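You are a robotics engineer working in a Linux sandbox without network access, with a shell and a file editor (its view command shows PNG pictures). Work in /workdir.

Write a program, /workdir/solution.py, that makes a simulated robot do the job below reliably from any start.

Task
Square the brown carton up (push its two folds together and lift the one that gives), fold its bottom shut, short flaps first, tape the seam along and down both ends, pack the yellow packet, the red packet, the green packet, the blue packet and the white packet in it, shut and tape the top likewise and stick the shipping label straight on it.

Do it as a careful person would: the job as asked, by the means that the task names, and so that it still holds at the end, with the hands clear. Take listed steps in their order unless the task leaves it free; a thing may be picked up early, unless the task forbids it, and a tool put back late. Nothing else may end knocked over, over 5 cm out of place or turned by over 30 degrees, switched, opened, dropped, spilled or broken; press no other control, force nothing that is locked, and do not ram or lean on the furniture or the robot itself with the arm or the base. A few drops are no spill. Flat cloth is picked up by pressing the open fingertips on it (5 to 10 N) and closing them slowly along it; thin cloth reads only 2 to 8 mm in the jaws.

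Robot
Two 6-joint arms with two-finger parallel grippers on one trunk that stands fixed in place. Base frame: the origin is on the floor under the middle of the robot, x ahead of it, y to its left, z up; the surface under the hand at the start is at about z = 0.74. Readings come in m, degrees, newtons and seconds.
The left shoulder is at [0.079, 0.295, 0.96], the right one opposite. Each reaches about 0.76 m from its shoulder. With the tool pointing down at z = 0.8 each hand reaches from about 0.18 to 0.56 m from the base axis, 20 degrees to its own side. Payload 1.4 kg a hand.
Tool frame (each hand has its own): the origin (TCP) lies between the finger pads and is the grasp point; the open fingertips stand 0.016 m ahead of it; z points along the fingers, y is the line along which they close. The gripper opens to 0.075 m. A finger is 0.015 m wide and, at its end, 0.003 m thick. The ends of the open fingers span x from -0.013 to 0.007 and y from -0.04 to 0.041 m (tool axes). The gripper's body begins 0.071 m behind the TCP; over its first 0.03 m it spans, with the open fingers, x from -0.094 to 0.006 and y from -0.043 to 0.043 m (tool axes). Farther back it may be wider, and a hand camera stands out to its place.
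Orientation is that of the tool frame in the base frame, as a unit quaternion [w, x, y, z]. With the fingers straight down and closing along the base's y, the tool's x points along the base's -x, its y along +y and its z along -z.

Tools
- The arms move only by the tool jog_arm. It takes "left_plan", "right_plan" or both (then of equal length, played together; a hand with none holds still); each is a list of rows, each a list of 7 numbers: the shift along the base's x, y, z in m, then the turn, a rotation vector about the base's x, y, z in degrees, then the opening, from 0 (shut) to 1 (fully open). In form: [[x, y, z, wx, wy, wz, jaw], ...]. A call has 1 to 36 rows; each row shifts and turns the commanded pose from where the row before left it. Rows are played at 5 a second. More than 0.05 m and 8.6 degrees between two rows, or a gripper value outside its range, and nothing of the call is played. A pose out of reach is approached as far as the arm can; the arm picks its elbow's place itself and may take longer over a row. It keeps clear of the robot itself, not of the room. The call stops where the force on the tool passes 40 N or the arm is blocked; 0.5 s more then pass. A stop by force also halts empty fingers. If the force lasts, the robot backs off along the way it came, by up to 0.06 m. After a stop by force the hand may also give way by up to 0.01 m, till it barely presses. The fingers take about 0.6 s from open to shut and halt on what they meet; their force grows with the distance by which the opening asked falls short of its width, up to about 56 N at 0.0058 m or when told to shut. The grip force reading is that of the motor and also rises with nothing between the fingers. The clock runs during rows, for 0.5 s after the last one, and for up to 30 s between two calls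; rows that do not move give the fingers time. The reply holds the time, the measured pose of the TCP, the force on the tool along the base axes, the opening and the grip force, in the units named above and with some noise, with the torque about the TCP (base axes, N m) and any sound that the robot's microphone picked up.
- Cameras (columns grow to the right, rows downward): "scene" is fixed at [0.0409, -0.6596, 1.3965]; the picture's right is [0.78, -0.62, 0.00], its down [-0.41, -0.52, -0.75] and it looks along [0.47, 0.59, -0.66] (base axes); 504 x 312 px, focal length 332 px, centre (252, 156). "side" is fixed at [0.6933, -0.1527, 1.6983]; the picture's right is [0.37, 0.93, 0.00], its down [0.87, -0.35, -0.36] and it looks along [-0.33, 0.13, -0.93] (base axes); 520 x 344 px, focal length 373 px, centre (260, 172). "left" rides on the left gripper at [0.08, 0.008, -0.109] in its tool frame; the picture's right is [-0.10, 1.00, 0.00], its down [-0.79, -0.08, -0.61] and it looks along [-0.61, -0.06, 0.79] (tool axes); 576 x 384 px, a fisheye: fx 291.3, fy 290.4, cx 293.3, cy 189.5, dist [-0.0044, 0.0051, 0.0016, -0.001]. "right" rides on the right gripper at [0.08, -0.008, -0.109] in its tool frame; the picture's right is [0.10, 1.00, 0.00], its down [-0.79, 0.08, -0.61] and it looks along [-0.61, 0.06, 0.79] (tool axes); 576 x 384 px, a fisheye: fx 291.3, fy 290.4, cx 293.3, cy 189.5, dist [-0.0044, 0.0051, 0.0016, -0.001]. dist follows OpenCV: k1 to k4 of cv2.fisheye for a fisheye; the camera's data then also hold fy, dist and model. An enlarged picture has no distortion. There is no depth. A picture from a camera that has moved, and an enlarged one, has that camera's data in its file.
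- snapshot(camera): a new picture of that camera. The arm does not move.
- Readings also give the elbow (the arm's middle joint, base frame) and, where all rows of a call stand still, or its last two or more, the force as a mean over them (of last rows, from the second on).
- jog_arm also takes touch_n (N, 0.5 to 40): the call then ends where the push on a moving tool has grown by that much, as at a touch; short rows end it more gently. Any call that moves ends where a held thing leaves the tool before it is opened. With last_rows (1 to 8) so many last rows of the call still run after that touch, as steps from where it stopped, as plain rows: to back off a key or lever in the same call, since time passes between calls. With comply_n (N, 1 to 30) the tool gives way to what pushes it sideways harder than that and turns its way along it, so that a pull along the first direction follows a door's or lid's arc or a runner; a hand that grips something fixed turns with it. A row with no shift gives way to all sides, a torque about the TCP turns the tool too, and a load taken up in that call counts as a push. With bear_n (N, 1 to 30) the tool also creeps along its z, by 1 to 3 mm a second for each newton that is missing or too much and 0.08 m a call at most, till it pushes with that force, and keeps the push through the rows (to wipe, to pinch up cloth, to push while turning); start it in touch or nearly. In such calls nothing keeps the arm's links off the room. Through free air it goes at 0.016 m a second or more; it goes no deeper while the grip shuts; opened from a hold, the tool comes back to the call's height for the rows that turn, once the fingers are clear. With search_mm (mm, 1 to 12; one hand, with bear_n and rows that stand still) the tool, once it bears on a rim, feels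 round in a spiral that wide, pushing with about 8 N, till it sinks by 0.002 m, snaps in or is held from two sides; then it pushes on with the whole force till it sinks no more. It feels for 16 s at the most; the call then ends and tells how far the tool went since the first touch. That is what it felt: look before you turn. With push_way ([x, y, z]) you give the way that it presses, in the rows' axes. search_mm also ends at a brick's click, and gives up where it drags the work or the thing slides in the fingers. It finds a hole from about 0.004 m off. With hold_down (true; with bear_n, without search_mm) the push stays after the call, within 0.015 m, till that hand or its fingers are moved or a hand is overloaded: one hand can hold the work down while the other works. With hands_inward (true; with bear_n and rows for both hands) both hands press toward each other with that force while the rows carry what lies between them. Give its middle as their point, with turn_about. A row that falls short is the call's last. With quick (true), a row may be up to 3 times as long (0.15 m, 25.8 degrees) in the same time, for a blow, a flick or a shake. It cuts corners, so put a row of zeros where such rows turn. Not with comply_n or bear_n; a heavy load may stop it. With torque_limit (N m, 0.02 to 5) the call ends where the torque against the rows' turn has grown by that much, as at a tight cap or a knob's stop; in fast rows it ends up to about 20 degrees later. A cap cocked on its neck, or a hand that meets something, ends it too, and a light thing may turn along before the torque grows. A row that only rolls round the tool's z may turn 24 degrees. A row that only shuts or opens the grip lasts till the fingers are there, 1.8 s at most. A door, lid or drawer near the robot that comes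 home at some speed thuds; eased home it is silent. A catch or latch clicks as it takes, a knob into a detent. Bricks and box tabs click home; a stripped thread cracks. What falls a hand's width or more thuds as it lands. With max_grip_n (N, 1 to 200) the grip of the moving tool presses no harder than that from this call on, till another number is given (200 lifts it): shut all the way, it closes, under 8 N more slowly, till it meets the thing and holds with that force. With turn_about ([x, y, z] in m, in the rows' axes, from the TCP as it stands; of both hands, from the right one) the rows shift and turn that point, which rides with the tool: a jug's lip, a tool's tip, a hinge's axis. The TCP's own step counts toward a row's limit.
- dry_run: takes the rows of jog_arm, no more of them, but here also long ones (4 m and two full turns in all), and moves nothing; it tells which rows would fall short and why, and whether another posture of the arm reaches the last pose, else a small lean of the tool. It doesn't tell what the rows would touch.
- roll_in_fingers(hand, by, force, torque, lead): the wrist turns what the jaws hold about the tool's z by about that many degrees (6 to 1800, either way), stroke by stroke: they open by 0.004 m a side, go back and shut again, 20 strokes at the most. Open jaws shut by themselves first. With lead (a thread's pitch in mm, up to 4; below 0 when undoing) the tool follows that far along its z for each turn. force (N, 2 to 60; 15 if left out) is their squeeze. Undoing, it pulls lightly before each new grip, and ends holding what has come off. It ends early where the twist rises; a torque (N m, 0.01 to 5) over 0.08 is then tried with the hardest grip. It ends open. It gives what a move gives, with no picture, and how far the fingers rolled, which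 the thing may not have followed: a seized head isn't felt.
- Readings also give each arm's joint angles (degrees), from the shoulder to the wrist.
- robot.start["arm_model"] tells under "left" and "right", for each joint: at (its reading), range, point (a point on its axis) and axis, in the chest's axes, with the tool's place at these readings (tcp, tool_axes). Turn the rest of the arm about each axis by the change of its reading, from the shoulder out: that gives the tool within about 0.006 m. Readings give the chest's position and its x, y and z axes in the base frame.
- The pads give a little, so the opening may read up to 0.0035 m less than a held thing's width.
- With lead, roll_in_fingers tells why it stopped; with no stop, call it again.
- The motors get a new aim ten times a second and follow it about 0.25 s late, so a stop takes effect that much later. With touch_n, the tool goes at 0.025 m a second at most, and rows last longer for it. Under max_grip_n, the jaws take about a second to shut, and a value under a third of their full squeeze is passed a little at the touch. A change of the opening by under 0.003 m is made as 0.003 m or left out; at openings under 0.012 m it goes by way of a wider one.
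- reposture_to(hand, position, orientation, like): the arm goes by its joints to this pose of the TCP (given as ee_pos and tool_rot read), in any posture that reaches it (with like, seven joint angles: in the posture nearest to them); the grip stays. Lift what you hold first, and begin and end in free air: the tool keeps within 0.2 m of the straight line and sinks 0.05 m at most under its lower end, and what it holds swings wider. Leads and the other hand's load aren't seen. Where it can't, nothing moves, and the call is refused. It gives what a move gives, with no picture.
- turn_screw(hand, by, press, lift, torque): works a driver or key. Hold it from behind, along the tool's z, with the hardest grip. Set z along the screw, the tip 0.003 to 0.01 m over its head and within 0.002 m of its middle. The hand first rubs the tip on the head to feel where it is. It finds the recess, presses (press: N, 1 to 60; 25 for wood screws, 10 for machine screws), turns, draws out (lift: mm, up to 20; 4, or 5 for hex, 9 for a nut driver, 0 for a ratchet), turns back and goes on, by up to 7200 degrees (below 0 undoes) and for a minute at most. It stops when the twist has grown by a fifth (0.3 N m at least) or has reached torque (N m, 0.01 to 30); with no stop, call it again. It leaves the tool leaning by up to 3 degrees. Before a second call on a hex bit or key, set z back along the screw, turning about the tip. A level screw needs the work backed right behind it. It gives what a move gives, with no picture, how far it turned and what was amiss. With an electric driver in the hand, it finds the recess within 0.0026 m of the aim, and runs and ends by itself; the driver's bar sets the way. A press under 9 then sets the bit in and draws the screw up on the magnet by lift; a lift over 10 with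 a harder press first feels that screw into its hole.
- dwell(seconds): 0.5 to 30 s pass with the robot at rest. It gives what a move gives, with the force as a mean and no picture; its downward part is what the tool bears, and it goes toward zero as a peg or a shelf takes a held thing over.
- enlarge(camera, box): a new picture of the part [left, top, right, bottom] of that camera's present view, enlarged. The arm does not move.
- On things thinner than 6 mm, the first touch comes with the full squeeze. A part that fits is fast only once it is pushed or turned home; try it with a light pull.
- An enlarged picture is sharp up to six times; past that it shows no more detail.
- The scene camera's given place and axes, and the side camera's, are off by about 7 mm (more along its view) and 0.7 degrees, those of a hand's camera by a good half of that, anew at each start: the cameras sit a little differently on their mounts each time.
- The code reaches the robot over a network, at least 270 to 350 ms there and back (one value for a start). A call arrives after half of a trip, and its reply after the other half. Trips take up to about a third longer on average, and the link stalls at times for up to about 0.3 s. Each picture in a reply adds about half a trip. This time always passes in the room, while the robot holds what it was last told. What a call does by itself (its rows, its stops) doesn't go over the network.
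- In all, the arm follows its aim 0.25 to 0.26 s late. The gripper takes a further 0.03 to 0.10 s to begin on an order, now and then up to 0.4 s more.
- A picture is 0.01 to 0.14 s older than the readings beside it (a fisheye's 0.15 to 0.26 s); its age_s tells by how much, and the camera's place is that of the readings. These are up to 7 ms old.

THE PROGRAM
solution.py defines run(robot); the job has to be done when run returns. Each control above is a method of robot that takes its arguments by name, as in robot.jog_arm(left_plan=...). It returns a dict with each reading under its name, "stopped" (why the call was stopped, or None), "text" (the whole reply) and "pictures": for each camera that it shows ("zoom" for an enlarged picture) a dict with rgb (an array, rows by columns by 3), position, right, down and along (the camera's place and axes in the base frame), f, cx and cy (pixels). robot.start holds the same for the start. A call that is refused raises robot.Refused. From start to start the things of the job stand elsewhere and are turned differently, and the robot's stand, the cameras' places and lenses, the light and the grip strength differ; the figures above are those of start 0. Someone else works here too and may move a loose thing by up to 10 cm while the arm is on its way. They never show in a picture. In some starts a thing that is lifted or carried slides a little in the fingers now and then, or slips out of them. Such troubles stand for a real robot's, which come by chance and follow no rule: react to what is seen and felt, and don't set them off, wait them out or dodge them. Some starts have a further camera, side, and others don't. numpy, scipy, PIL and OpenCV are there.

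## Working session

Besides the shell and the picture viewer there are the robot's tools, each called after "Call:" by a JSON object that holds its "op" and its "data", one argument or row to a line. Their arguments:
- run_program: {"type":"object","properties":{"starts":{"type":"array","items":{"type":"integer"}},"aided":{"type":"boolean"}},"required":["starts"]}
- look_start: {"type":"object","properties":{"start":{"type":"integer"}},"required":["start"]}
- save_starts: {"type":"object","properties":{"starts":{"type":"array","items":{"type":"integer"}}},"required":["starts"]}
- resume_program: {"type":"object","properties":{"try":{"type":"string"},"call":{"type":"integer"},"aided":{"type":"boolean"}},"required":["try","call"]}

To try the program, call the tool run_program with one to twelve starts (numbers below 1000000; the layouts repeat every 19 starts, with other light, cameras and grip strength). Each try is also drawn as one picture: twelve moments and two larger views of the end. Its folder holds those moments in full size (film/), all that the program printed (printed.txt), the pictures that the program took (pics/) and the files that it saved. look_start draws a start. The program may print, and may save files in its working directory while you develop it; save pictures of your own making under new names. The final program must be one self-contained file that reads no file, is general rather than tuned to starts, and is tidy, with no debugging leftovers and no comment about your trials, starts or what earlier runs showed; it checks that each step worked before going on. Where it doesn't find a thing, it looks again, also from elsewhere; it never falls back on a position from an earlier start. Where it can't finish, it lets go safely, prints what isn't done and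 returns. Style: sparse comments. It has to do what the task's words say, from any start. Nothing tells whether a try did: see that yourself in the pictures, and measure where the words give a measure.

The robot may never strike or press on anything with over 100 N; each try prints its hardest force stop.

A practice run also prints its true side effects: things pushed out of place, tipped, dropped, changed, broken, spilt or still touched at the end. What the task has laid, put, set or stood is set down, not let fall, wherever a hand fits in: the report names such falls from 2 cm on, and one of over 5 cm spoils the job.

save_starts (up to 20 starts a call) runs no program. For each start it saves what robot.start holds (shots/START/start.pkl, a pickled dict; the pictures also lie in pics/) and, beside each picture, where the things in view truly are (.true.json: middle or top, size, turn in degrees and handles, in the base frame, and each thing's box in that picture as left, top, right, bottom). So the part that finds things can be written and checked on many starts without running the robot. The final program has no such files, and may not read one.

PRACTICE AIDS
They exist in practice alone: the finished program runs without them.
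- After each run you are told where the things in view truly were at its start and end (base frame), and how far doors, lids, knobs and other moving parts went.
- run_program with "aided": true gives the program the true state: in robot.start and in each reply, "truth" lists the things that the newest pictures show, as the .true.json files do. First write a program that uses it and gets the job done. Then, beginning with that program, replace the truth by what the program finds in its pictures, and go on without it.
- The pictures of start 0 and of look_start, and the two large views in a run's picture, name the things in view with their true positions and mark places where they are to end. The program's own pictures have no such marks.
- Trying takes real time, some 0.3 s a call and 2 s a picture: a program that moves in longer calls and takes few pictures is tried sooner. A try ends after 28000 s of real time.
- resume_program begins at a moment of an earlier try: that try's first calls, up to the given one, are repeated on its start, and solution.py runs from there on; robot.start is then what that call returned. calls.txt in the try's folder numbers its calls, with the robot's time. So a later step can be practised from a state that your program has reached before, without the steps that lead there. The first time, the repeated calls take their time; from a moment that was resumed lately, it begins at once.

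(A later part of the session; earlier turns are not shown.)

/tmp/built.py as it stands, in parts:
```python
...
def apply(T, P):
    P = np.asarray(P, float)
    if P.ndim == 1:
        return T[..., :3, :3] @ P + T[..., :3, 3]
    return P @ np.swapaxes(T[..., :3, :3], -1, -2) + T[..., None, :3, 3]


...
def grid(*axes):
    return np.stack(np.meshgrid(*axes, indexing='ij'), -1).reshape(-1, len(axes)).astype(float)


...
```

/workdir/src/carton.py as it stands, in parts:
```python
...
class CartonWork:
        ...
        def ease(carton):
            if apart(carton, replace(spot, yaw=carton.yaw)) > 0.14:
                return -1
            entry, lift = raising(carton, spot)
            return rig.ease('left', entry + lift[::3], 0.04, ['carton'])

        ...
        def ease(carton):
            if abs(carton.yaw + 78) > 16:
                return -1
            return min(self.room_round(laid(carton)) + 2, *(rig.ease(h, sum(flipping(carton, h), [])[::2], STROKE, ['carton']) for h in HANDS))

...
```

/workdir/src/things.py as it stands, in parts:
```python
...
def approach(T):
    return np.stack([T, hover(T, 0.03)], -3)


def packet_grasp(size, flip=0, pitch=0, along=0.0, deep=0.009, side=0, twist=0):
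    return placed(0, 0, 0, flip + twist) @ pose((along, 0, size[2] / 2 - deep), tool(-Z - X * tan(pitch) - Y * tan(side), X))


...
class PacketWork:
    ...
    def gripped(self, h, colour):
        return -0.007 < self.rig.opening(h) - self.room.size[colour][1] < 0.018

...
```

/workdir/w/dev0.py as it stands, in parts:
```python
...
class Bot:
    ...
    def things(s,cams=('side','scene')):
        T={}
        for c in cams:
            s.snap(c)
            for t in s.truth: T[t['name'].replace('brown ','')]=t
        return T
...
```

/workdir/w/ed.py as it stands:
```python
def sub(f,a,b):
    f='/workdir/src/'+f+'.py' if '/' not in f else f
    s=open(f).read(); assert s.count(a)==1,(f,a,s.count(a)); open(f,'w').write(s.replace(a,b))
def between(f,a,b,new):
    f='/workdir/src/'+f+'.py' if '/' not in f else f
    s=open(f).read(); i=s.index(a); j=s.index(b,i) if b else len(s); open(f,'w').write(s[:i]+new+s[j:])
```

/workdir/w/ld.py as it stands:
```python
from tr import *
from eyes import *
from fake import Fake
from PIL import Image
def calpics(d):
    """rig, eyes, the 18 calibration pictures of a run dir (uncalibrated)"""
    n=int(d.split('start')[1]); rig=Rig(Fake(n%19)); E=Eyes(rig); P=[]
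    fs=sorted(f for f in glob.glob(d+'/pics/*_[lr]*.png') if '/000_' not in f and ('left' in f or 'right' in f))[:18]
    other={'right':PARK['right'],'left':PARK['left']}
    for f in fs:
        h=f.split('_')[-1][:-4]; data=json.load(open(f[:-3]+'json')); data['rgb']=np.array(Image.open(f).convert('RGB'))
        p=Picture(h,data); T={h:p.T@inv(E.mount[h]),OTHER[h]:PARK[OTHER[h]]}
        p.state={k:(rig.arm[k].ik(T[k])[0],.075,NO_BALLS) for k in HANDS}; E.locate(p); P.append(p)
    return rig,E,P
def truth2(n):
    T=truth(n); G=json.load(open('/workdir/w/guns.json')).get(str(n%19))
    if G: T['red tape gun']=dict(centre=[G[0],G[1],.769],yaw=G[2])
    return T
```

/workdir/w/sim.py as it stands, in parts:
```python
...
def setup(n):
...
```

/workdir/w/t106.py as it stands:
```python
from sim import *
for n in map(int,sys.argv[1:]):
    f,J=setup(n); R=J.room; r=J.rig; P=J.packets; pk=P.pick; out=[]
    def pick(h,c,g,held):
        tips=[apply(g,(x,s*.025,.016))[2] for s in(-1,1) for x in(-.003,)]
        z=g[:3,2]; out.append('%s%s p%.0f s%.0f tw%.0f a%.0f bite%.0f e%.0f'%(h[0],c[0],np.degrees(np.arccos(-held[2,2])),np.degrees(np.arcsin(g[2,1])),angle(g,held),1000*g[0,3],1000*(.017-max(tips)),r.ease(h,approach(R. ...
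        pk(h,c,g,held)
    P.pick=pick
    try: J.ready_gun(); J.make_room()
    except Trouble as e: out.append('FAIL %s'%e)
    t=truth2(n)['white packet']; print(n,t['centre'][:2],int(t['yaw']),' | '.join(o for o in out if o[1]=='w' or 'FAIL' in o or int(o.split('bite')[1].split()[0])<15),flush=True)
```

```bash
cd /workdir/w; (python3 t106.py 0 1 2 3 4 5 6 7 8 9 > /tmp/s1.txt 2>&1 &) ; python3 t106.py 10 11 12 13 14 15 16 17 18 > /tmp/s2.txt 2>&1; sleep 10; cut -c1-250 /tmp/s1.txt /tmp/s2.txt; cd ..; ./lc 098_start18 'step 2' 40 200
```

```text
0 [0.558, 0.033] -92 lw p15 s12 tw12 a0 bite12 e7
1 [0.54, 0.055] -88 
2 [0.594, -0.065] 83 rw p42 s0 tw0 a0 bite19 e10 | lw p0 s0 tw0 a0 bite25 e12
3 [0.648, -0.167] -111 rw p42 s0 tw0 a24 bite19 e7 | lw p15 s0 tw0 a0 bite24 e10
4 [0.679, -0.049] 74 rw p42 s-12 tw17 a-23 bite8 e7 | lw p0 s0 tw0 a0 bite25 e11
5 [0.639, -0.169] -111 rw p54 s0 tw0 a0 bite16 e10 | lw p30 s0 tw12 a0 bite21 e9
6 [0.605, -0.12] -80 rw p42 s0 tw21 a0 bite19 e2 | lw p30 s0 tw0 a0 bite21 e12
7 [0.481, -0.099] -91 lw p15 s12 tw12 a-24 bite12 e7
8 [0.58, 0.033] -71 lw p30 s0 tw12 a0 bite21 e9
9 [0.529, -0.028] -70 lw p30 s0 tw0 a0 bite21 e9
10 [0.61, -0.027] -96 lw p42 s12 tw17 a0 bite8 e5
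11 [0.601, 0.008] -82 rw p54 s-12 tw12 a0 bite11 e3 | lw p0 s0 tw0 a0 bite25 e11
12 [0.458, 0.118] -93 
13 [0.578, -0.065] -101 rw p30 s0 tw0 a0 bite21 e9 | lw p0 s0 tw0 a0 bite25 e12
14 [0.573, -0.182] 64 rw p15 s0 tw0 a0 bite24 e9 | lw p0 s0 tw0 a0 bite25 e12
15 [0.517, -0.177] 84 lw p42 s12 tw17 a23 bite8 e7
16 [0.518, -0.087] -99 lw p30 s12 tw17 a0 bite10 e7
17 [0.55, 0.057] -98 lw p15 s0 tw0 a0 bite25 e6
18 [0.69, -0.145] -88 lg p42 s-12 tw12 a0 bite8 e8 | rw p54 s-21 tw24 a0 bite1 e3 | lw p30 s0 tw0 a0 bite21 e11
== step 2 making room call 56 t140
 #59 see yellow True [ 0.407 -0.018] err[2 2 0] dyaw-0.4
!! TROUBLE making room : the yellow packet is not in the fingers ['make_room:52', 'clear_away:131', 'move:107', 'pick:70'] call 61
 t157 l p[ 0.408 -0.02 0.767] e[-0. -2. 2.] er0.4 F[-7.7 7. 0.8] o0.0001 g0 q[39 68 48 64 90 39]
 t157 r p[ 0.272 -0.471 0.999] e[ 2. -1. -1.] er0.6 F[ 2.8 -1.4 -0.2] o0.0548 g0 q[-34 7 94 79 90 -34]
 #69 fit True q0.82 (0.507 -0.315 -90 sh87 L e0 n0 f0) err[2 0 1] dyaw0.1 tilt0 bW=178
 #74 see yellow True [0.453 0.071] err[-1 4 0] dyaw0.3
 #76 see green True [ 0.549 -0.052] err[-6 -1 0] dyaw-0.9
 #86 see white True [ 0.689 -0.152] err[-1 -7 0] dyaw1.0
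!! TROUBLE making room : stopped in row 25 (right hand): the held thing left the tool; the commanded pose is now the measured one ['make_room:52', 'clear_away:131', 'fetch:118', 'move:108', 'set_down:
 t225 l p[0.272 0.469 1. ] e[ 2. -1. -0.] er0.7 F[ 0.2 -0.6 -1. ] o0.0715 g0 q[-32 8 92 79 90 -33]
 t225 r p[ 0.428 -0.142 0.832] e[0. 0. 0.] er0.0 F[ 0.7 -0.4 0.5] o0.0230 g0 q[ 39 39 94 54 141 101]
!! in recover the left hand finds no place to look from
!! TROUBLE making room : the white packet cannot be moved ['make_room:52', 'clear_away:134'] call 93
 t228 l p[0.272 0.465 1.083] e[ 3. -1. -1.] er1.3 F[-0.2 0.4 -3.8] o0.0715 g0 q[-30 -5 87 79 94 -32]
 t228 r p[ 0.428 -0.142 0.832] e[ 0. -0. 0.] er0.0 F[ 0.1 0.1 -0.5] o0.0000 g11 q[ 39 39 94 54 141 101]
!! in recover the left hand finds no place to look from
STOPPED at step 2
```

```bash
cd /workdir; cat src/arm.py
```

```text
from geo import *

# ---------------------------------------------------------------- kinematics

UPPER, FORE, RISE, WRIST = 0.264, 0.245, 0.06, 0.074
TCP_FROM_WRIST = vec(0.044, 0, 0.1664)
STIFFNESS = vec(1.8, 4, 4, 0.33, 0.19, 0.2)
SAG = vec(0, 0.9, 0, 1.8, 4, 0)
PLAY = vec(0, 0, 0, 0.18, 0, 0)
STROKE = 0.075
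FINGERTIP = vec(0, 0, 0.016)
DOWN = tool(-Z, -X)
SHELF = Box(pose((0, 0, 0.465)), (0.33, 0.876, 0.8))

HULL_BALLS = np.array([
    [0, 0, 0.008, 0.008], [-0.008, 0, -0.01, 0.016], [-0.02, 0, -0.035, 0.03],
    [-0.02, 0.025, -0.07, 0.03], [-0.02, -0.025, -0.07, 0.03], [-0.07, 0.025, -0.07, 0.028],
    [-0.07, -0.025, -0.07, 0.028], [-0.044, 0, -0.11, 0.033], [-0.044, 0, -0.145, 0.036],
    [0.02, 0, -0.12, 0.01], [0.05, 0, -0.12, 0.01], [0.085, 0, -0.12, 0.017]])
FINGER_BALLS = np.array([[x, r, z, r] for z, r, xs in (
    (0.013, 0.0025, (0.004, -0.005)), (0.002, 0.0035, (0.003, -0.015)), (-0.011, 0.0045, (0.002, -0.012, -0.027)),
    (-0.026, 0.007, (-0.001, -0.02, -0.039)), (-0.043, 0.0095, (-0.003, -0.03, -0.057)),
    (-0.061, 0.011, (-0.005, -0.032, -0.058, -0.083))) for x in xs])
PLATE_BALLS = np.array([[x, y, -0.08, 0.012] for x in (-0.005, -0.044, -0.083) for y in (-0.032, 0, 0.032)])
LEANS = np.array([np.eye(3)] + [rot(axis, a) for a in (2, 4, 6, 9, 12, 15, 19, 24, 30, 37, 45, 55)
                                for axis in grid(*[(-1, 0, 1)] * 3) if axis.any()])


def hand_balls(opening):
    finger = FINGER_BALLS + (0, opening / 2, 0, 0)
    return np.vstack([finger, finger * (1, -1, 1, 1), PLATE_BALLS, HULL_BALLS[7:]])


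def carried(T, balls):
    p = apply(T, balls[:, :3])
    return np.concatenate([p, np.broadcast_to(balls[:, 3:], p.shape[:-1] + (1,))], -1)


def gap(A, B):
    d = norm(A[..., :, None, :3] - B[..., None, :, :3])
    return (d - A[..., :, None, 3] - B[..., None, :, 3]).min((-1, -2))


def box_gap(balls, boxes):
    out = np.ones(balls.shape[:-2])
    for box in boxes:
        out = np.minimum(out, (box.distance(balls[..., :3]) - balls[..., 3]).min(-1))
    return out


def trunk_gap(B):
    """Clearance from the room that the robot keeps free round its pole and shelf."""
    pole = np.hypot(B[..., 0], B[..., 1]) - 0.025
    return (np.minimum(pole, SHELF.distance(B[..., :3])) - B[..., 3]).min(-1)


class Arm:
    """One arm; poses and joint sets may be stacked."""
    USED = [0, 1, 3, 4, 5, 6]

    def __init__(self, side, model, chest):
        self.s = SIDE[side]
        self.lo, self.hi = np.array(model['range'])[self.USED].T
        self.base = np.array(model['point'][0]) * (1, 1, 0) + chest
        self.offset, self.shift = np.zeros(6), np.zeros(3)
        self.zeroed = self.ik(pose((0.33, -0.2 * self.s, 0.9), DOWN))[0]

    def frames(self, q):
        """Tool pose, a point on each joint and each joint's axis."""
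        a = np.radians(np.asarray(q, float))[..., None]
        s, turn = self.s, self.s * a[..., 0, :]
        out, side = X * np.cos(turn) + Y * np.sin(turn), Y * np.cos(turn) - X * np.sin(turn)

        def ahead(pitch):
            return out * np.cos(pitch) - Z * np.sin(pitch)

        p1 = a[..., 1, :] - np.pi / 2
        p2 = p1 + a[..., 2, :]
        p3 = p2 + a[..., 3, :]
        shoulder = self.base + 0.02 * out
        elbow = shoulder + UPPER * ahead(p1)
        knuckle = elbow + FORE * ahead(p2) + RISE * ahead(p2 - np.pi / 2)
        wrist = knuckle + WRIST * ahead(p3)
        x0 = ahead(p3 + np.pi / 2)
        z = ahead(p3) * np.sin(a[..., 4, :]) + s * side * np.cos(a[..., 4, :])
        x = x0 * np.cos(a[..., 5, :]) + s * np.cross(z, x0) * np.sin(a[..., 5, :])
        T = np.zeros(out.shape[:-1] + (4, 4))
        T[..., :3, :3] = np.stack([x, np.cross(z, x), z], -1)
        T[..., :3, 3] = wrist + T[..., :3, :3] @ TCP_FROM_WRIST
        T[..., 3, 3] = 1
        pts = np.stack([self.base + 0 * out, shoulder, elbow, knuckle, wrist, wrist], -2)
        return T, pts, np.stack([s * Z + 0 * out, side, side, side, s * x0, s * z], -2)

    def fk(self, q):
        return self.frames(q)[0]

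    def ik(self, T):
        """Joint angles for T, and the degrees left to the nearest limit (below 0: out of reach)."""
        T = np.asarray(T)
        x, z = T[..., :3, 0], T[..., :3, 2]
        w = T[..., :3, 3] - T[..., :3, :3] @ TCP_FROM_WRIST - self.base
        turn = np.arctan2(w[..., 1], w[..., 0])
        out = X * np.cos(turn)[..., None] + Y * np.sin(turn)[..., None]
        pitch = np.arctan2(-z[..., 2], dot(z, out))
        x0 = -out * np.sin(pitch)[..., None] - Z * np.cos(pitch)[..., None]
        r = dot(w, out) - 0.02 - WRIST * np.cos(pitch)
        h = w[..., 2] + WRIST * np.sin(pitch)
        fore, kink = math.hypot(FORE, RISE), math.atan2(RISE, FORE)
        c, unshifted = (((r + out @ d) ** 2 + (h + d[2]) ** 2 - UPPER ** 2 - fore ** 2) / (2 * UPPER * fore) for d in (0 * Z, self.shift))
        bend = np.arccos(np.clip(c, -1, 1))
        j2 = np.arctan2(r, h) - np.arctan2(fore * np.sin(bend), UPPER + fore * np.cos(bend))
        j3 = bend + kink
        q = np.degrees(np.stack([
            self.s * turn, j2, j3, wrap(pitch - j2 - j3 + np.pi / 2, 2 * np.pi),
            np.arccos(np.clip(self.s * dot(z, np.cross(Z, out)), -1, 1)),
            self.s * np.arctan2(dot(np.cross(x0, x), z), dot(x0, x))], -1))
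        return q, np.minimum(self.margin(q), (0.98 - np.maximum(c, unshifted)) * 150)

    def margin(self, q):
        return np.minimum(q - self.offset - self.lo, self.hi + self.offset - q).min(-1)

    def nearest(self, T, point=FINGERTIP, keep=5):
        """T, leaned about a point of the tool as little as it takes to be in reach."""
        C = np.tile(T, (len(LEANS), 1, 1))
        C[:, :3, :3] = T[:3, :3] @ LEANS
        C[:, :3, 3] = apply(T, point) - C[:, :3, :3] @ point
        margin = self.ik(C)[1]
        first = np.argmax(margin >= min(keep, margin.max()))
        ring = slice(0, 1) if first == 0 else slice(first, first + 26 - (first - 1) % 26)
        return C[ring][margin[ring].argmax()]

    def give(self, q, point, force):
        """How far (degrees) the command has to lead q to exert this force at this point."""
        _, pts, axes = self.frames(q)
        lever = np.asarray(point)[..., None, :] - pts
        return dot(np.cross(axes, lever), np.asarray(force)[..., None, :]) / STIFFNESS

    def error(self, q):
        """How far (degrees) the joints stand from what their motors read: zero offset, sag and play."""
        lever = self.give(q, apply(self.fk(q), vec(-0.04, 0, -0.1)), -Z) * STIFFNESS
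        return self.offset + SAG * lever + PLAY * np.tanh(lever / 0.005)

    def cancelling(self, offset):
        """The shift of the base that makes up for these offsets in the middle of the work space."""
        return (self.fk(self.zeroed) - self.fk(self.zeroed + offset))[:3, 3]

    def true(self, read):
        return read + self.error(read)

    def motor(self, q, lead=0):
        return np.clip(q - self.error(q) + lead, self.lo + 0.7, self.hi - 0.7)

    def balls(self, q, hand=HULL_BALLS):
        """Spheres (x, y, z, radius) that cover the arm; the hand's come last."""
        T, p, axes = self.frames(q)
        housing = p[..., 4, :] - 0.04 * self.s * axes[..., 4, :]
        parts = []
        for a, b, radius, n in ((p[..., 1, :], p[..., 2, :], 0.042, 6), (p[..., 2, :], p[..., 3, :], 0.04, 7),
                                (housing, p[..., 4, :], 0.037, 2)):
            line = a[..., None, :] + np.linspace(0, 1, n)[:, None] * (b - a)[..., None, :]
            parts.append(np.concatenate([line, np.full(line.shape[:-1] + (1,), radius)], -1))
        return np.concatenate(parts + [carried(T, hand)], -2)
```

```bash
cd /workdir/w; cat > t107.py <<'E'
from sim import *
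for n in map(int,sys.argv[1:]):
    f,J=setup(n); R=J.room; r=J.rig; c='white'; size=PACKET
    for o in COLOURS[:4]: del r.things[o]
    del r.things['gun']
    for h in HANDS:
        ways=grid((0,180),(0,15,30,36,42,48,54,60),(0,.012,.024),(.015,.012,.009,.006,.003),(0,6,-6,12,-12,16,-16,21,-21),(0,12,-12,21,-21,30,-30))
        G=np.array([packet_grasp(size,*w) for w in ways]); ease=r.ease(h,approach(R.where[c]@G),floor=TABLE)
        bite=.017-np.maximum(apply(G,(-.003,.025,.016))[:,2],apply(G,(-.003,-.025,.016))[:,2])
        for tw in (0,12,21,30):
            ok=(ease>2)&(np.abs(ways[:,5])<=tw)
            if ok.any():
                k=np.argmax(np.where(ok,np.minimum(bite,.02)+1e-4*np.minimum(ease,10),-1)); print(n,h,'tw<=',tw,ways[k],'bite%.0f e%.0f'%(1000*bite[k],ease[k]))
E
python3 t107.py 18 4 10 15 16 11
```

```text
18 right tw<= 12 [  0.     36.      0.012   0.003 -21.    -12.   ] bite5 e2
18 right tw<= 21 [  0.     48.      0.012   0.009 -12.    -21.   ] bite12 e3
18 right tw<= 30 [  0.     48.      0.012   0.009 -12.    -21.   ] bite12 e3
4 right tw<= 0 [180.     48.      0.012   0.006 -16.      0.   ] bite8 e3
4 right tw<= 12 [180.     48.      0.024   0.012  -6.    -12.   ] bite18 e4
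4 right tw<= 21 [180.     48.      0.      0.012  -6.    -21.   ] bite18 e4
4 right tw<= 30 [180.     48.      0.      0.012  -6.    -21.   ] bite18 e4
10 left tw<= 0 [180.     42.      0.024   0.006  16.      0.   ] bite9 e3
10 left tw<= 12 [180.     48.      0.012   0.012   6.     12.   ] bite18 e4
10 left tw<= 21 [180.     54.      0.      0.015   0.     21.   ] bite22 e2
10 left tw<= 30 [180.     54.      0.      0.015   0.     21.   ] bite22 e2
10 right tw<= 0 [ 0.    54.     0.     0.015  0.     0.   ] bite22 e4
10 right tw<= 12 [  0.     48.      0.      0.012   0.    -12.   ] bite20 e7
10 right tw<= 21 [  0.     48.      0.      0.012   0.    -12.   ] bite20 e7
10 right tw<= 30 [  0.     48.      0.      0.012   0.    -12.   ] bite20 e7
15 left tw<= 12 [ 0.    54.     0.012  0.015  0.    12.   ] bite22 e4
15 left tw<= 21 [ 0.    48.     0.     0.012  0.    21.   ] bite20 e5
15 left tw<= 30 [ 0.    48.     0.     0.012  0.    21.   ] bite20 e5
15 right tw<= 0 [0.    0.    0.    0.006 0.    0.   ] bite22 e11
15 right tw<= 12 [0.    0.    0.    0.006 0.    0.   ] bite22 e11
15 right tw<= 21 [0.    0.    0.    0.006 0.    0.   ] bite22 e11
15 right tw<= 30 [0.    0.    0.    0.006 0.    0.   ] bite22 e11
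16 left tw<= 0 [180.     15.      0.024   0.003  16.      0.   ] bite10 e4
16 left tw<= 12 [180.     30.      0.      0.012   6.     12.   ] bite22 e2
16 left tw<= 21 [180.     42.      0.      0.012   0.     21.   ] bite22 e5
16 left tw<= 30 [180.     42.      0.      0.012   0.     21.   ] bite22 e5
16 right tw<= 0 [0.    0.    0.024 0.006 0.    0.   ] bite22 e12
16 right tw<= 12 [0.    0.    0.024 0.006 0.    0.   ] bite22 e12
16 right tw<= 21 [0.    0.    0.024 0.006 0.    0.   ] bite22 e12
16 right tw<= 30 [0.    0.    0.024 0.006 0.    0.   ] bite22 e12
11 left tw<= 12 [  0.      0.      0.024   0.003 -21.    -12.   ] bite9 e2
11 left tw<= 21 [180.     48.      0.      0.015   0.     21.   ] bite23 e3
11 left tw<= 30 [180.     48.      0.      0.015   0.     21.   ] bite23 e3
11 right tw<= 0 [  0.     48.      0.024   0.009 -12.      0.   ] bite12 e3
11 right tw<= 12 [  0.     42.      0.012   0.012  -6.    -12.   ] bite19 e3
11 right tw<= 21 [  0.     48.      0.      0.012   0.    -21.   ] bite20 e5
11 right tw<= 30 [  0.     48.      0.      0.012   0.    -21.   ] bite20 e5
```

View /workdir/runs/098_start18/step_1.jpg

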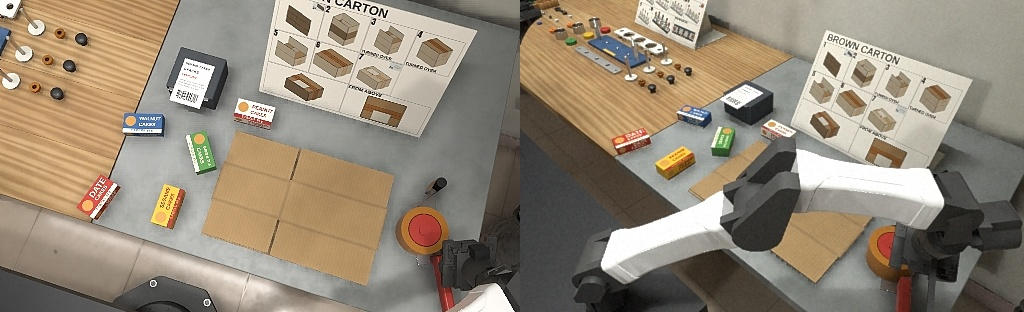

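```bash
cd /workdir/w; cat > e2.py <<'E'
from ed import *
between('things',"        size, slants = self.room.size[colour], (0, 12","    def gripped(",'''        size, n = self.room.size[colour], 3 + 2 * awkward
        ways = grid((0, 180), (0, 15, -15, 30, -30, 42, 48, 54)[:n + 3], size[0] * vec(0, 0.25, 0.125)[:2 + awkward],
                    (0.012, 0.009, 0.004), (0, 6, -6, 12, -12)[:n], (0, 12, -12, 21, -21)[:n])
        G = np.array([packet_grasp(size, *way) for way in ways])
        ease = self.rig.ease(h, approach(self.room.where[colour] @ G), floor=TABLE)
        bite = size[2] / 2 - apply(G, FINGERTIP)[:, 2] - size[1] / 2 * np.abs(G[:, 2, 1])
        cost = np.abs(ways) @ (0, 0.08, 100, 0, 0.4, 0.4) - np.minimum(ease, 9) - 700 * np.minimum(bite, 0.022)
        return [(G[k], packet_grasp(size, *ways[k, :4])) for k in np.argsort(cost) if ease[k] > 6.5 - n and bite[k] > 0.007]

''')
E
python3 e2.py; (python3 t106.py 0 2 3 4 5 6 7 8 9 > /tmp/s1.txt 2>&1 &) ; time python3 t106.py 10 11 13 14 15 16 17 18 > /tmp/s2.txt 2>&1; sleep 10; cut -c1-250 /tmp/s1.txt /tmp/s2.txt; cd ..; ./lc 098_start13 'step 6' 42 190
```

```text
0 [0.558, 0.033] -92 lw p0 s-6 tw6 a0 bite22 e5
2 [0.594, -0.065] 83 rw p42 s0 tw0 a0 bite19 e10 | lw p0 s0 tw0 a0 bite25 e12
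3 [0.648, -0.167] -111 rw p48 s0 tw0 a0 bite20 e8 | lw p15 s0 tw0 a0 bite24 e11
4 [0.679, -0.049] 74 rw p48 s-6 tw13 a-23 bite18 e4 | lw p0 s0 tw0 a0 bite25 e12
5 [0.639, -0.169] -111 rw p42 s0 tw0 a0 bite19 e8 | lw p30 s0 tw0 a0 bite21 e11
6 [0.605, -0.12] -80 rw p42 s0 tw21 a0 bite14 e5 | lw p30 s0 tw0 a0 bite21 e11
7 [0.481, -0.099] -91 lw p30 s6 tw13 a0 bite19 e5
8 [0.58, 0.033] -71 lw p30 s0 tw12 a0 bite21 e9
9 [0.529, -0.028] -70 lw p30 s0 tw0 a0 bite21 e9
10 [0.61, -0.027] -96 rw p54 s0 tw0 a0 bite19 e6 | lw p0 s0 tw0 a0 bite25 e11
11 [0.601, 0.008] -82 rw p48 s0 tw21 a0 bite20 e5 | lw p0 s0 tw0 a0 bite25 e12
13 [0.578, -0.065] -101 rw p30 s0 tw0 a0 bite21 e9 | lw p0 s0 tw0 a0 bite25 e12
14 [0.573, -0.182] 64 rw p15 s0 tw0 a0 bite24 e9 | lw p0 s0 tw0 a0 bite28 e9
15 [0.517, -0.177] 84 lw p42 s6 tw13 a23 bite16 e4
16 [0.518, -0.087] -99 lw p30 s6 tw13 a0 bite19 e4
17 [0.55, 0.057] -98 lw p15 s0 tw0 a0 bite25 e6
18 [0.69, -0.145] -88 rw p48 s-12 tw24 a11 bite12 e3 | lw p42 s0 tw0 a0 bite22 e9
== step 6 taping the bottom call 219 t659
 #221 see gun True [ 0.427 -0.524] err[5 2 0] dyaw0.7
 sight droop 0.2 shift [0. 0. 7.]
 sight droop 0.8 shift [-0.2 0. 7. ]
 roller right end [rip, rip rip] a139 w-0 z25 lean-2 side-1 yaw1 F[-8. -2. -8.] tq[ 0.05 -0.03 0.05] o0.0218
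 roller right half [rip, rip] a-16 w-8 z10 lean-1 side1 yaw1 F[6. 1. 3.] tq[0.05 0.14 0.05] o0.0218
 sight droop -0.1 shift [-0.4 0. 7. ]
 roller left half [rip, rip, rip, rip] a-142 w-3 z9 lean48 side1 yaw1 F[ 3. -3. -7.] tq[-0.1 0.28 0.07] o0.0218
 roller left end [] a-106 w12 z2 lean57 side-3 yaw-1 F[-10. -2. 14.] tq[-0.36 -0.79 -0.33] o0.0218
 >> 735s ['heard: snap']
 roller cut [snap] a-168 w-1 z-35 lean31 side0 yaw1 F[ 3. -2. -8.] tq[-0.05 0.15 0.08] o0.0218
 roller away [] a105 w-0 z67 lean1 side-0 yaw-0 F[-6. -1. -9.] tq[ 0.05 -0.05 -0.09] o0.0218
!! TROUBLE taping the bottom : the tape does not take on the left end ['seal:78', 'tape:354', 'require:26'] call 248
 t758 l p[ 0.425 -0.087 0.988] e[ 3. -2. 1.] er0.6 F[-2.1 1.2 0.3] o0.0000 g29 q[ 35 58 27 88 65 107]
 t758 r p[ 0.395 -0.57 0.863] e[-1. -4. 4.] er1.0 F[ 1.7 -0.8 -3.2] o0.0550 g0 q[-48 34 90 54 81 98]
 #256 fit True q0.86 (0.413 -0.198 -34 sh0 S e90 n89 f84) err[ 1 0 -1] dyaw-0.1
 #261 fit True q0.94 (0.416 -0.202 -35 sh0 S e90 n90 f84) err[ 4 -4 -1] dyaw-1.2
 #268 fit True q0.88 (0.414 -0.198 -34 sh0 S e90 n90 f90) err[ 4 3 -1] dyaw0.1 fT=2
 #270 see gun True [ 0.417 -0.532] err[6 3 0] dyaw0.6
 sight droop 0.1 shift [2.3 0. 6.8]
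 sight droop 0.6 shift [2.2 0. 6.8]
 roller right end [rip, rip rip] a139 w1 z29 lean-2 side-1 yaw1 F[-11. -2. -10.] tq[ 0.07 -0.09 0.05] o0.0218
 >> 843s ['heard: snap']
 roller right half [snap] a-20 w-9 z11 lean-2 side1 yaw0 F[ 6. 1. -1.] tq[ 0.07 -0.01 0.05] o0.0218
!! TROUBLE taping the bottom : the tape does not take on the seam ['seal:78', 'tape:344', 'require:26'] call 281
 t843 l p[ 0.335 -0.147 0.94 ] e[ 9. -13. 24.] er5.5 F[-2.3 4.7 21.7] o0.0542 g0 q[ 60 47 49 60 101 22]
 t843 r p[ 0.428 -0.212 1.117] e[-4. -2. 1.] er1.7 F[ 5.4 -2.6 -1. ] o0.0218 g55 q[ -8 -12 115 14 28 -21]
!! in recover no free way for the right hand
!! TROUBLE taping the bottom : no free way for the right hand ['seal:78', 'tape:335', 'take:224', 'travel:215'] call 284
 t846 l p[ 0.327 -0.141 1.02 ] e[ 5. -4. -1.] er1.1 F[ 0. 0.6 -2.8] o0.0542 g0 q[ 61 45 36 71 100 22]
 t846 r p[ 0.428 -0.212 1.117] e[-4. -2. 1.] er1.8 F[ 4. -1.6 -2.4] o0.0218 g55 q[ -8 -12 115 13 28 -21]
!! in recover no free way for the right hand
 now (0.414 -0.198 -34 sh0 S e90 n90 f90) err[ 4 2 -1] dyaw0.1 
STOPPED at step 6
real	0m41.625s
user	0m36.712s
sys	0m2.175s
```

```bash
cd /workdir; grep -h 'roller left end' runs/09[4-8]*/log.txt | cut -c7-110; grep -h 'roller left half' runs/09[5-8]*/log.txt | cut -c7-100; ./lc 098_start13 'step 5' 12 150
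```

```text
roller left end [rip, rip, snap, rip] a-122 w-5 z-55 lean49 side1 yaw-2 F[-5. -1.  2.] tq[-0.2   0.96  0
roller left end [rip, rip] a-125 w-4 z-49 lean49 side0 yaw-3 F[-6. -2.  1.] tq[-0.11  0.93 -0.12] o0.021
roller left end [rip, rip, snap, rip] a-128 w6 z-52 lean48 side0 yaw-2 F[-8. -1.  2.] tq[-0.23  1.07 -0.
roller left end [rip, rip] a-118 w-8 z-51 lean50 side1 yaw-3 F[-2. -1. -0.] tq[-0.06  0.8  -0.11] o0.021
roller left end [] a-115 w-11 z-46 lean50 side1 yaw-3 F[-4. -1.  0.] tq[-0.04  0.7  -0.08] o0.0217
roller left end [rip, rip] a-119 w8 z-51 lean49 side-0 yaw-2 F[-4. -1.  0.] tq[-0.14  0.92 -0.04] o0.022
roller left end [rip, rip, snap, rip] a-124 w-5 z-58 lean48 side1 yaw-1 F[-7. -0.  2.] tq[-0.24  0.99 -0
roller left end [rip, rip] a-119 w-7 z-49 lean49 side0 yaw-3 F[-5. -2. -0.] tq[ 0.    0.78 -0.11] o0.021
roller left end [rip, rip, snap, rip] a-126 w1 z-58 lean48 side0 yaw-2 F[-7. -2.  1.] tq[-0.17  1.07 -0.
roller left end [rip, rip] a-122 w-3 z-48 lean49 side0 yaw-3 F[-5. -1.  1.] tq[-0.02  0.79  0.  ] o0.021
roller left end [] a-106 w12 z2 lean57 side-3 yaw-1 F[-10.  -2.  14.] tq[-0.36 -0.79 -0.33] o0.0218
roller left half [rip, rip, rip, rip, rip] a-142 w-3 z6 lean48 side1 yaw1 F[ 3. -3. -7.] tq[-0
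roller left half [rip, rip, rip] a-142 w5 z6 lean48 side1 yaw1 F[ 4. -5. -4.] tq[-0.12  0.26  
roller left half [rip, rip, rip, rip, rip] a-140 w-4 z4 lean49 side1 yaw1 F[ 4. -3. -8.] tq[-0
roller left half [snap, rip, rip, rip] a-142 w-5 z4 lean48 side1 yaw1 F[ 3. -2. -7.] tq[-0.07 
roller left half [rip, rip, rip, rip, rip] a-135 w6 z6 lean49 side1 yaw1 F[ 5. -3. -6.] tq[-0.
roller left half [rip, rip, rip, rip, rip] a-142 w-6 z-1 lean47 side1 yaw1 F[ 3. -5. -2.] tq[-
roller left half [rip, rip, rip, rip, rip] a-138 w-5 z5 lean49 side1 yaw1 F[ 4. -3. -8.] tq[-0
roller left half [rip, rip, rip, rip, rip] a-135 w-3 z3 lean49 side1 yaw0 F[ 4. -5. -3.] tq[-0
roller left half [rip, rip, rip, rip, rip] a-144 w-2 z4 lean48 side1 yaw1 F[ 4. -5. -6.] tq[-0
roller left half [rip, rip, rip, rip] a-142 w-3 z9 lean48 side1 yaw1 F[ 3. -3. -7.] tq[-0.1   
== step 5 folding the bottom call 136 t389
 #150 fit True q0.78 (0.386 -0.193 -38 sh0 S e60 n0 f0) err[ 2 1 -1] dyaw0.3 bW=93 lB=6 lW=87 rB=62 rW=87
!! TROUBLE folding the bottom : the fingers missed the flap ['fold:73', 'fold_flaps:433', 'fold_near:382', 'pinch_corner:366', 'require:26'] call 155
 t470 l p[ 0.258 -0.204 0.99 ] e[ 1. -2. 2.] er0.3 F[-0.4 3.2 -1.1] o0.0000 g27 q[ 78 25 91 8 125 22]
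 t470 r p[ 0.365 -0.133 0.931] e[-2. 1. 5.] er0.5 F[-2. 0.5 2.1] o0.0000 g0 q[ 8 31 93 68 49 33]
 #163 fit True q0.74 (0.407 -0.215 -32 sh0 S e60 n2 f-2) err[-2 3 -1] dyaw-0.3 lB=7 rB=63
 #173 fit True q0.70 (0.387 -0.175 -38 sh0 S e60 n2 f-2) err[ 1 1 -1] dyaw-1.2 bW=93 lB=7 lW=87 rB=63 rW=87
 #187 fit True q0.71 (0.382 -0.173 -37 sh0 S e60 n2 f-2) err[ 0 1 -1] dyaw-0.4 lB=61 rB=63
 #203 fit True q0.89 (0.397 -0.193 -41 sh0 S e90 n90 f-2) err[ 5 -6 -1] dyaw-1.7 fB=85 fT=4 rB=89
 #216 fit True q0.85 (0.397 -0.186 -40 sh0 S e90 n90 f90) err[ 7 7 -1] dyaw-1.2
 now (0.397 -0.186 -40 sh0 S e90 n90 f90) err[ 6 8 -1] dyaw-1.2 
== step 6 taping the bottom call 219 t659
```

```bash
cd /workdir; grep -h -A3 'roller left end' runs/09[4-8]*/log.txt | grep -E 'roller (left end|cut)' | cut -c14-75; grep -h 'roller right end' runs/09[5-8]*/log.txt | cut -c7-80;  ls runs/095_start6 runs/095_start6/film | tr '\n' ' ' | cut -c1-900; cat runs/095_start6/printed.txt | tail -5 | cut -c1-300
```

```text
left end [rip, rip, snap, rip] a-122 w-5 z-55 lean49 side1 yaw
cut [snap, rip, snap] a-166 w1 z-40 lean31 side-1 yaw1 F[ 2.  
left end [rip, rip] a-125 w-4 z-49 lean49 side0 yaw-3 F[-6. -2
cut [snap] a-171 w0 z-38 lean30 side-0 yaw1 F[ 2. -2. -9.] tq[
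left end [rip, rip, snap, rip] a-128 w6 z-52 lean48 side0 yaw-
cut [snap, rip, snap] a-172 w10 z-37 lean30 side-1 yaw1 F[  0.
left end [rip, rip] a-118 w-8 z-51 lean50 side1 yaw-3 F[-2. -1
cut [snap] a-166 w-0 z-41 lean31 side0 yaw1 F[ 2. -4. -8.] tq[
left end [] a-115 w-11 z-46 lean50 side1 yaw-3 F[-4. -1.  0.] 
cut [snap] a-168 w-3 z-40 lean30 side0 yaw1 F[ 3. -2. -9.] tq[
left end [rip, rip] a-119 w8 z-51 lean49 side-0 yaw-2 F[-4. -1
cut [snap] a-163 w5 z-44 lean31 side0 yaw1 F[ 5. -4. -7.] tq[-
left end [rip, rip, snap, rip] a-124 w-5 z-58 lean48 side1 yaw
cut [snap, rip, snap] a-169 w-1 z-41 lean30 side-1 yaw1 F[  0.
left end [rip, rip] a-119 w-7 z-49 lean49 side0 yaw-3 F[-5. -2
cut [snap] a-165 w-4 z-41 lean31 side1 yaw0 F[ 3. -3. -8.] tq[
left end [rip, rip, snap, rip] a-126 w1 z-58 lean48 side0 yaw-
cut [snap, rip, snap] a-166 w2 z-42 lean30 side-0 yaw0 F[  1. 
left end [rip, rip] a-122 w-3 z-48 lean49 side0 yaw-3 F[-5. -1
cut [snap] a-169 w-1 z-40 lean30 side0 yaw1 F[ 5. -4. -7.] tq[
left end [] a-106 w12 z2 lean57 side-3 yaw-1 F[-10.  -2.  14.]
cut [snap] a-168 w-1 z-35 lean31 side0 yaw1 F[ 3. -2. -8.] tq[
roller right end [] a140 w2 z20 lean-2 side-1 yaw1 F[-9. -4. -8.] tq[0.06 
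roller right end [] a139 w-7 z18 lean-3 side-1 yaw1 F[-8. -4. -8.] tq[ 0.0
roller right end [rip] a139 w13 z20 lean-3 side-1 yaw1 F[-8. -5. -9.] tq[ 
roller right end [rip] a139 w4 z19 lean-2 side-1 yaw0 F[-8. -4. -9.] tq[ 0
roller right end [snap] a140 w-5 z18 lean-2 side-1 yaw1 F[-8. -4. -8.] tq[
roller right end [rip] a140 w13 z17 lean-2 side-1 yaw0 F[ -6.  -4. -10.] t
roller right end [rip] a139 w2 z18 lean-3 side-1 yaw1 F[-8. -4. -9.] tq[0.
roller right end [snap, rip] a138 w-7 z17 lean-2 side-1 yaw1 F[-6. -3. -8.
roller right end [snap, rip] a139 w12 z16 lean-3 side-1 yaw0 F[-4. -2. -9.
roller right end [rip, rip] a138 w2 z24 lean-2 side-1 yaw1 F[-10.  -2.  -9
roller right end [rip] a138 w-0 z17 lean-3 side-0 yaw1 F[ 1.  1. -9.] tq[0
roller right end [snap] a138 w-8 z17 lean-3 side-1 yaw0 F[ 0.  1. -9.] tq[
roller right end [rip, rip] a139 w9 z17 lean-3 side-1 yaw1 F[-1.  0. -9.] 
roller right end [rip, rip] a143 w1 z18 lean-1 side-0 yaw1 F[-11.  -3.  -9
roller right end [rip, rip] a143 w-2 z22 lean-2 side-1 yaw1 F[-10.  -2.  -
roller right end [] a141 w-1 z20 lean-2 side-1 yaw1 F[-7. -2. -8.] tq[0.08
roller right end [] a144 w-10 z19 lean-2 side-1 yaw1 F[-9. -3. -8.] tq[ 0.
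roller right end [rip, rip] a144 w9 z18 lean-2 side-1 yaw1 F[-6. -2. -8.] 
roller right end [rip, rip] a144 w-2 z13 lean-3 side-1 yaw1 F[ 0.  1. -9.]
roller right end [rip, rip] a142 w-1 z19 lean-2 side-1 yaw1 F[-10.  -3. -1
roller right end [rip, rip] a144 w1 z13 lean-2 side-0 yaw1 F[-1.  1. -9.] 
roller right end [rip, rip rip] a139 w-1 z19 lean-2 side-1 yaw1 F[-9. -4. 
roller right end [rip, rip rip] a139 w-0 z25 lean-2 side-1 yaw1 F[-8. -2. 
roller right end [rip, rip rip] a139 w1 z29 lean-2 side-1 yaw1 F[-11.  -2.
runs/095_start6: calls.txt film film.png fit118.jpg fit118.pkl fit135.jpg fit135.pkl fit148.jpg fit148.pkl fit159.jpg fit159.pkl fit170.jpg fit170.pkl fit186.jpg fit186.pkl fit198.jpg fit198.pkl fit232.jpg fit232.pkl fit245.jpg fit245.pkl fit258.jpg fit258.pkl fit272.jpg fit272.pkl fit38.jpg fit38.pkl fit394.jpg fit394.pkl fit402.jpg fit402.pkl fit418.jpg fit418.pkl fit430.jpg fit430.pkl fit472.jpg fit472.pkl fit499.jpg fit499.pkl fit97.jpg fit97.pkl log.txt pics printed.txt see102.pkl see104.pkl see203.pkl see278.pkl see288.pkl see302.pkl see317.pkl see327.pkl see343.pkl see353.pkl see368.pkl see378.pkl see43.pkl see435.pkl see480.pkl see521.pkl see58.pkl see67.pkl see76.pkl see85.pkl see89.pkl solution.py step_0.jpg step_1.jpg step_10.jpg step_11.jpg step_12.jpg step_13.jpg step_14.jpg step_15.jpg step_16.jpg step_17.jpg step_2.jpg step_3.jpg step_4.jpg step_5.jpg step_6.jpg step_7.jpg
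```

```bash
cd /workdir; grep  'roller away' runs/09[4-8]*/log.txt | sed 's/runs.//;s/.log.txt: *roller//' | cut -c1-120; grep  'roller ready' runs/09[4-8]*/log.txt | sed 's/runs.//;s/.log.txt: *roller//'| cut -c1-120;  grep  'roller right half' runs/09[4-8]*/log.txt | sed 's/runs.//;s/.log.txt: *roller//'| cut -c1-100; grep -n 'ROLLER\b\|^ROLL\|GUN_BOXES =' src/shapes.py
```

```text
094_start5 away [] a109 w-1 z62 lean2 side-1 yaw-1 F[-8. -4. -7.] tq[ 0.07 -0.09 -0.06] o0.0218
095_start6 away [] a101 w-0 z62 lean1 side-0 yaw-1 F[ -8.  -2. -11.] tq[ 0.02  0.05 -0.1 ] o0.0218
095_start6 away [] a106 w-0 z65 lean1 side-0 yaw-1 F[-8. -4. -8.] tq[ 0.05 -0.06 -0.06] o0.0218
095_start7 away [] a109 w-1 z59 lean2 side-0 yaw-0 F[-7. -2. -9.] tq[-0.01 -0.06 -0.1 ] o0.0218
095_start8 away [] a105 w-2 z63 lean1 side-0 yaw-1 F[ -8.  -1. -10.] tq[-0.03  0.03 -0.1 ] o0.0217
095_start8 away [] a106 w-2 z59 lean1 side-0 yaw-1 F[-6. -2. -9.] tq[-0.02  0.05 -0.08] o0.0220
095_start8 away [] a111 w-4 z60 lean2 side-1 yaw-1 F[-7. -4. -7.] tq[ 0.06 -0.07 -0.08] o0.0220
095_start9 away [] a104 w-2 z63 lean1 side0 yaw-1 F[-7. -1. -9.] tq[ 0.04  0.03 -0.08] o0.0218
095_start9 away [] a113 w-0 z60 lean2 side-0 yaw-1 F[-7. -4. -8.] tq[ 0.1 -0.1  0. ] o0.0218
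098_start12 away [] a104 w-2 z63 lean1 side-0 yaw-1 F[-6. -2. -9.] tq[ 0.04  0.01 -0.03] o0.0218
098_start13 away [] a105 w-0 z67 lean1 side-0 yaw-0 F[-6. -1. -9.] tq[ 0.05 -0.05 -0.09] o0.0218
095_start10 ready [] a181 w1 z33 lean-3 side-0 yaw-1 F[-11.  -4. -11.] tq[ 0.03  0.06 -0.07] o0.0218
095_start10 ready [] a180 w1 z33 lean-3 side-0 yaw-1 F[-10.  -2. -11.] tq[ 0.03  0.03 -0.1 ] o0.0218
095_start10 ready [] a180 w3 z34 lean-3 side-1 yaw-1 F[-10.  -3. -11.] tq[ 0.04  0.02 -0.13] o0.0218
095_start10 ready [] a180 w3 z33 lean-3 side-1 yaw-1 F[-10.  -4.  -9.] tq[ 0.03  0.06 -0.05] o0.0218
095_start10 ready [] a179 w3 z33 lean-3 side-1 yaw-1 F[-10.  -3. -10.] tq[ 0.01  0.05 -0.07] o0.0218
095_start10 ready [] a180 w3 z33 lean-3 side-0 yaw-1 F[-10.  -5. -11.] tq[ 0.02  0.05 -0.07] o0.0218
095_start10 ready [] a177 w2 z32 lean-3 side-0 yaw-0 F[-8. -5. -9.] tq[ 0.05  0.05 -0.1 ] o0.0218
095_start10 ready [] a179 w2 z32 lean-3 side-1 yaw-0 F[-8. -4. -9.] tq[ 0.01  0.07 -0.09] o0.0218
095_start10 ready [] a179 w3 z32 lean-3 side-1 yaw-1 F[-10.  -3.  -9.] tq[ 0.02  0.02 -0.09] o0.0218
095_start6 ready [] a182 w1 z37 lean-2 side-0 yaw-1 F[-12.  -3.  -8.] tq[-0.02  0.02 -0.11] o0.0218
095_start6 ready [] a182 w1 z37 lean-2 side-0 yaw-0 F[-11.  -4.  -8.] tq[ 0.02  0.03 -0.07] o0.0218
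095_start8 ready [] a184 w-2 z34 lean-2 side-0 yaw-0 F[-9. -1. -9.] tq[ 0.05  0.01 -0.07] o0.0220
095_start8 ready [] a185 w-1 z33 lean-3 side-1 yaw-0 F[-9. -2. -9.] tq[ 0.01  0.   -0.1 ] o0.0220
094_start5 right half [rip, rip, rip, rip] a-9 w-3 z9 lean-0 side-0 yaw1 F[5. 4. 4.] tq[-0.12  0.18 
095_start6 right half [rip, rip, rip, rip] a-13 w-2 z12 lean-0 side0 yaw0 F[ 4. -0.  5.] tq[-0.01  0
095_start6 right half [rip, rip, rip, rip] a-14 w5 z11 lean-1 side0 yaw1 F[5. 3. 4.] tq[-0.09  0.21 
095_start7 right half [rip, rip, rip, rip] a-3 w1 z10 lean2 side-0 yaw1 F[4. 1. 6.] tq[-0.15  0.15  
095_start8 right half [rip, rip, rip, rip] a-11 w-7 z12 lean-0 side0 yaw1 F[5. 0. 5.] tq[-0.01  0.21
095_start8 right half [rip, rip, rip, rip] a-6 w7 z10 lean1 side-0 yaw1 F[3. 2. 4.] tq[-0.01  0.04  
095_start8 right half [rip, rip, rip, rip] a-10 w-5 z6 lean-0 side-0 yaw1 F[6. 2. 4.] tq[-0.18  0.19
095_start9 right half [rip, rip, rip] a-8 w-3 z12 lean1 side0 yaw1 F[5. 1. 6.] tq[-0.06  0.19  0.07]
095_start9 right half [rip, rip, rip, rip] a-4 w-2 z8 lean1 side0 yaw1 F[5. 3. 2.] tq[-0.01  0.05  0
098_start12 right half [rip, rip, rip] a-15 w-2 z11 lean-0 side0 yaw1 F[4. 1. 4.] tq[0.06 0.13 0.05]
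098_start13 right half [rip, rip] a-16 w-8 z10 lean-1 side1 yaw1 F[6. 1. 3.] tq[0.05 0.14 0.05] o0.0
098_start13 right half [snap] a-20 w-9 z11 lean-2 side1 yaw0 F[ 6.  1. -1.] tq[ 0.07 -0.01  0.05] o0
10:ROLL, ROLLER = vec(0.035, 0.009, 0), vec(0.139, -0.05, 0)
11:GUN_BOXES = (((0.035, 0.009, 0), (0.106, 0.106, 0.058)), ((-0.087, -0.017, -0.003), (0.134, 0.024, 0.052)),
```

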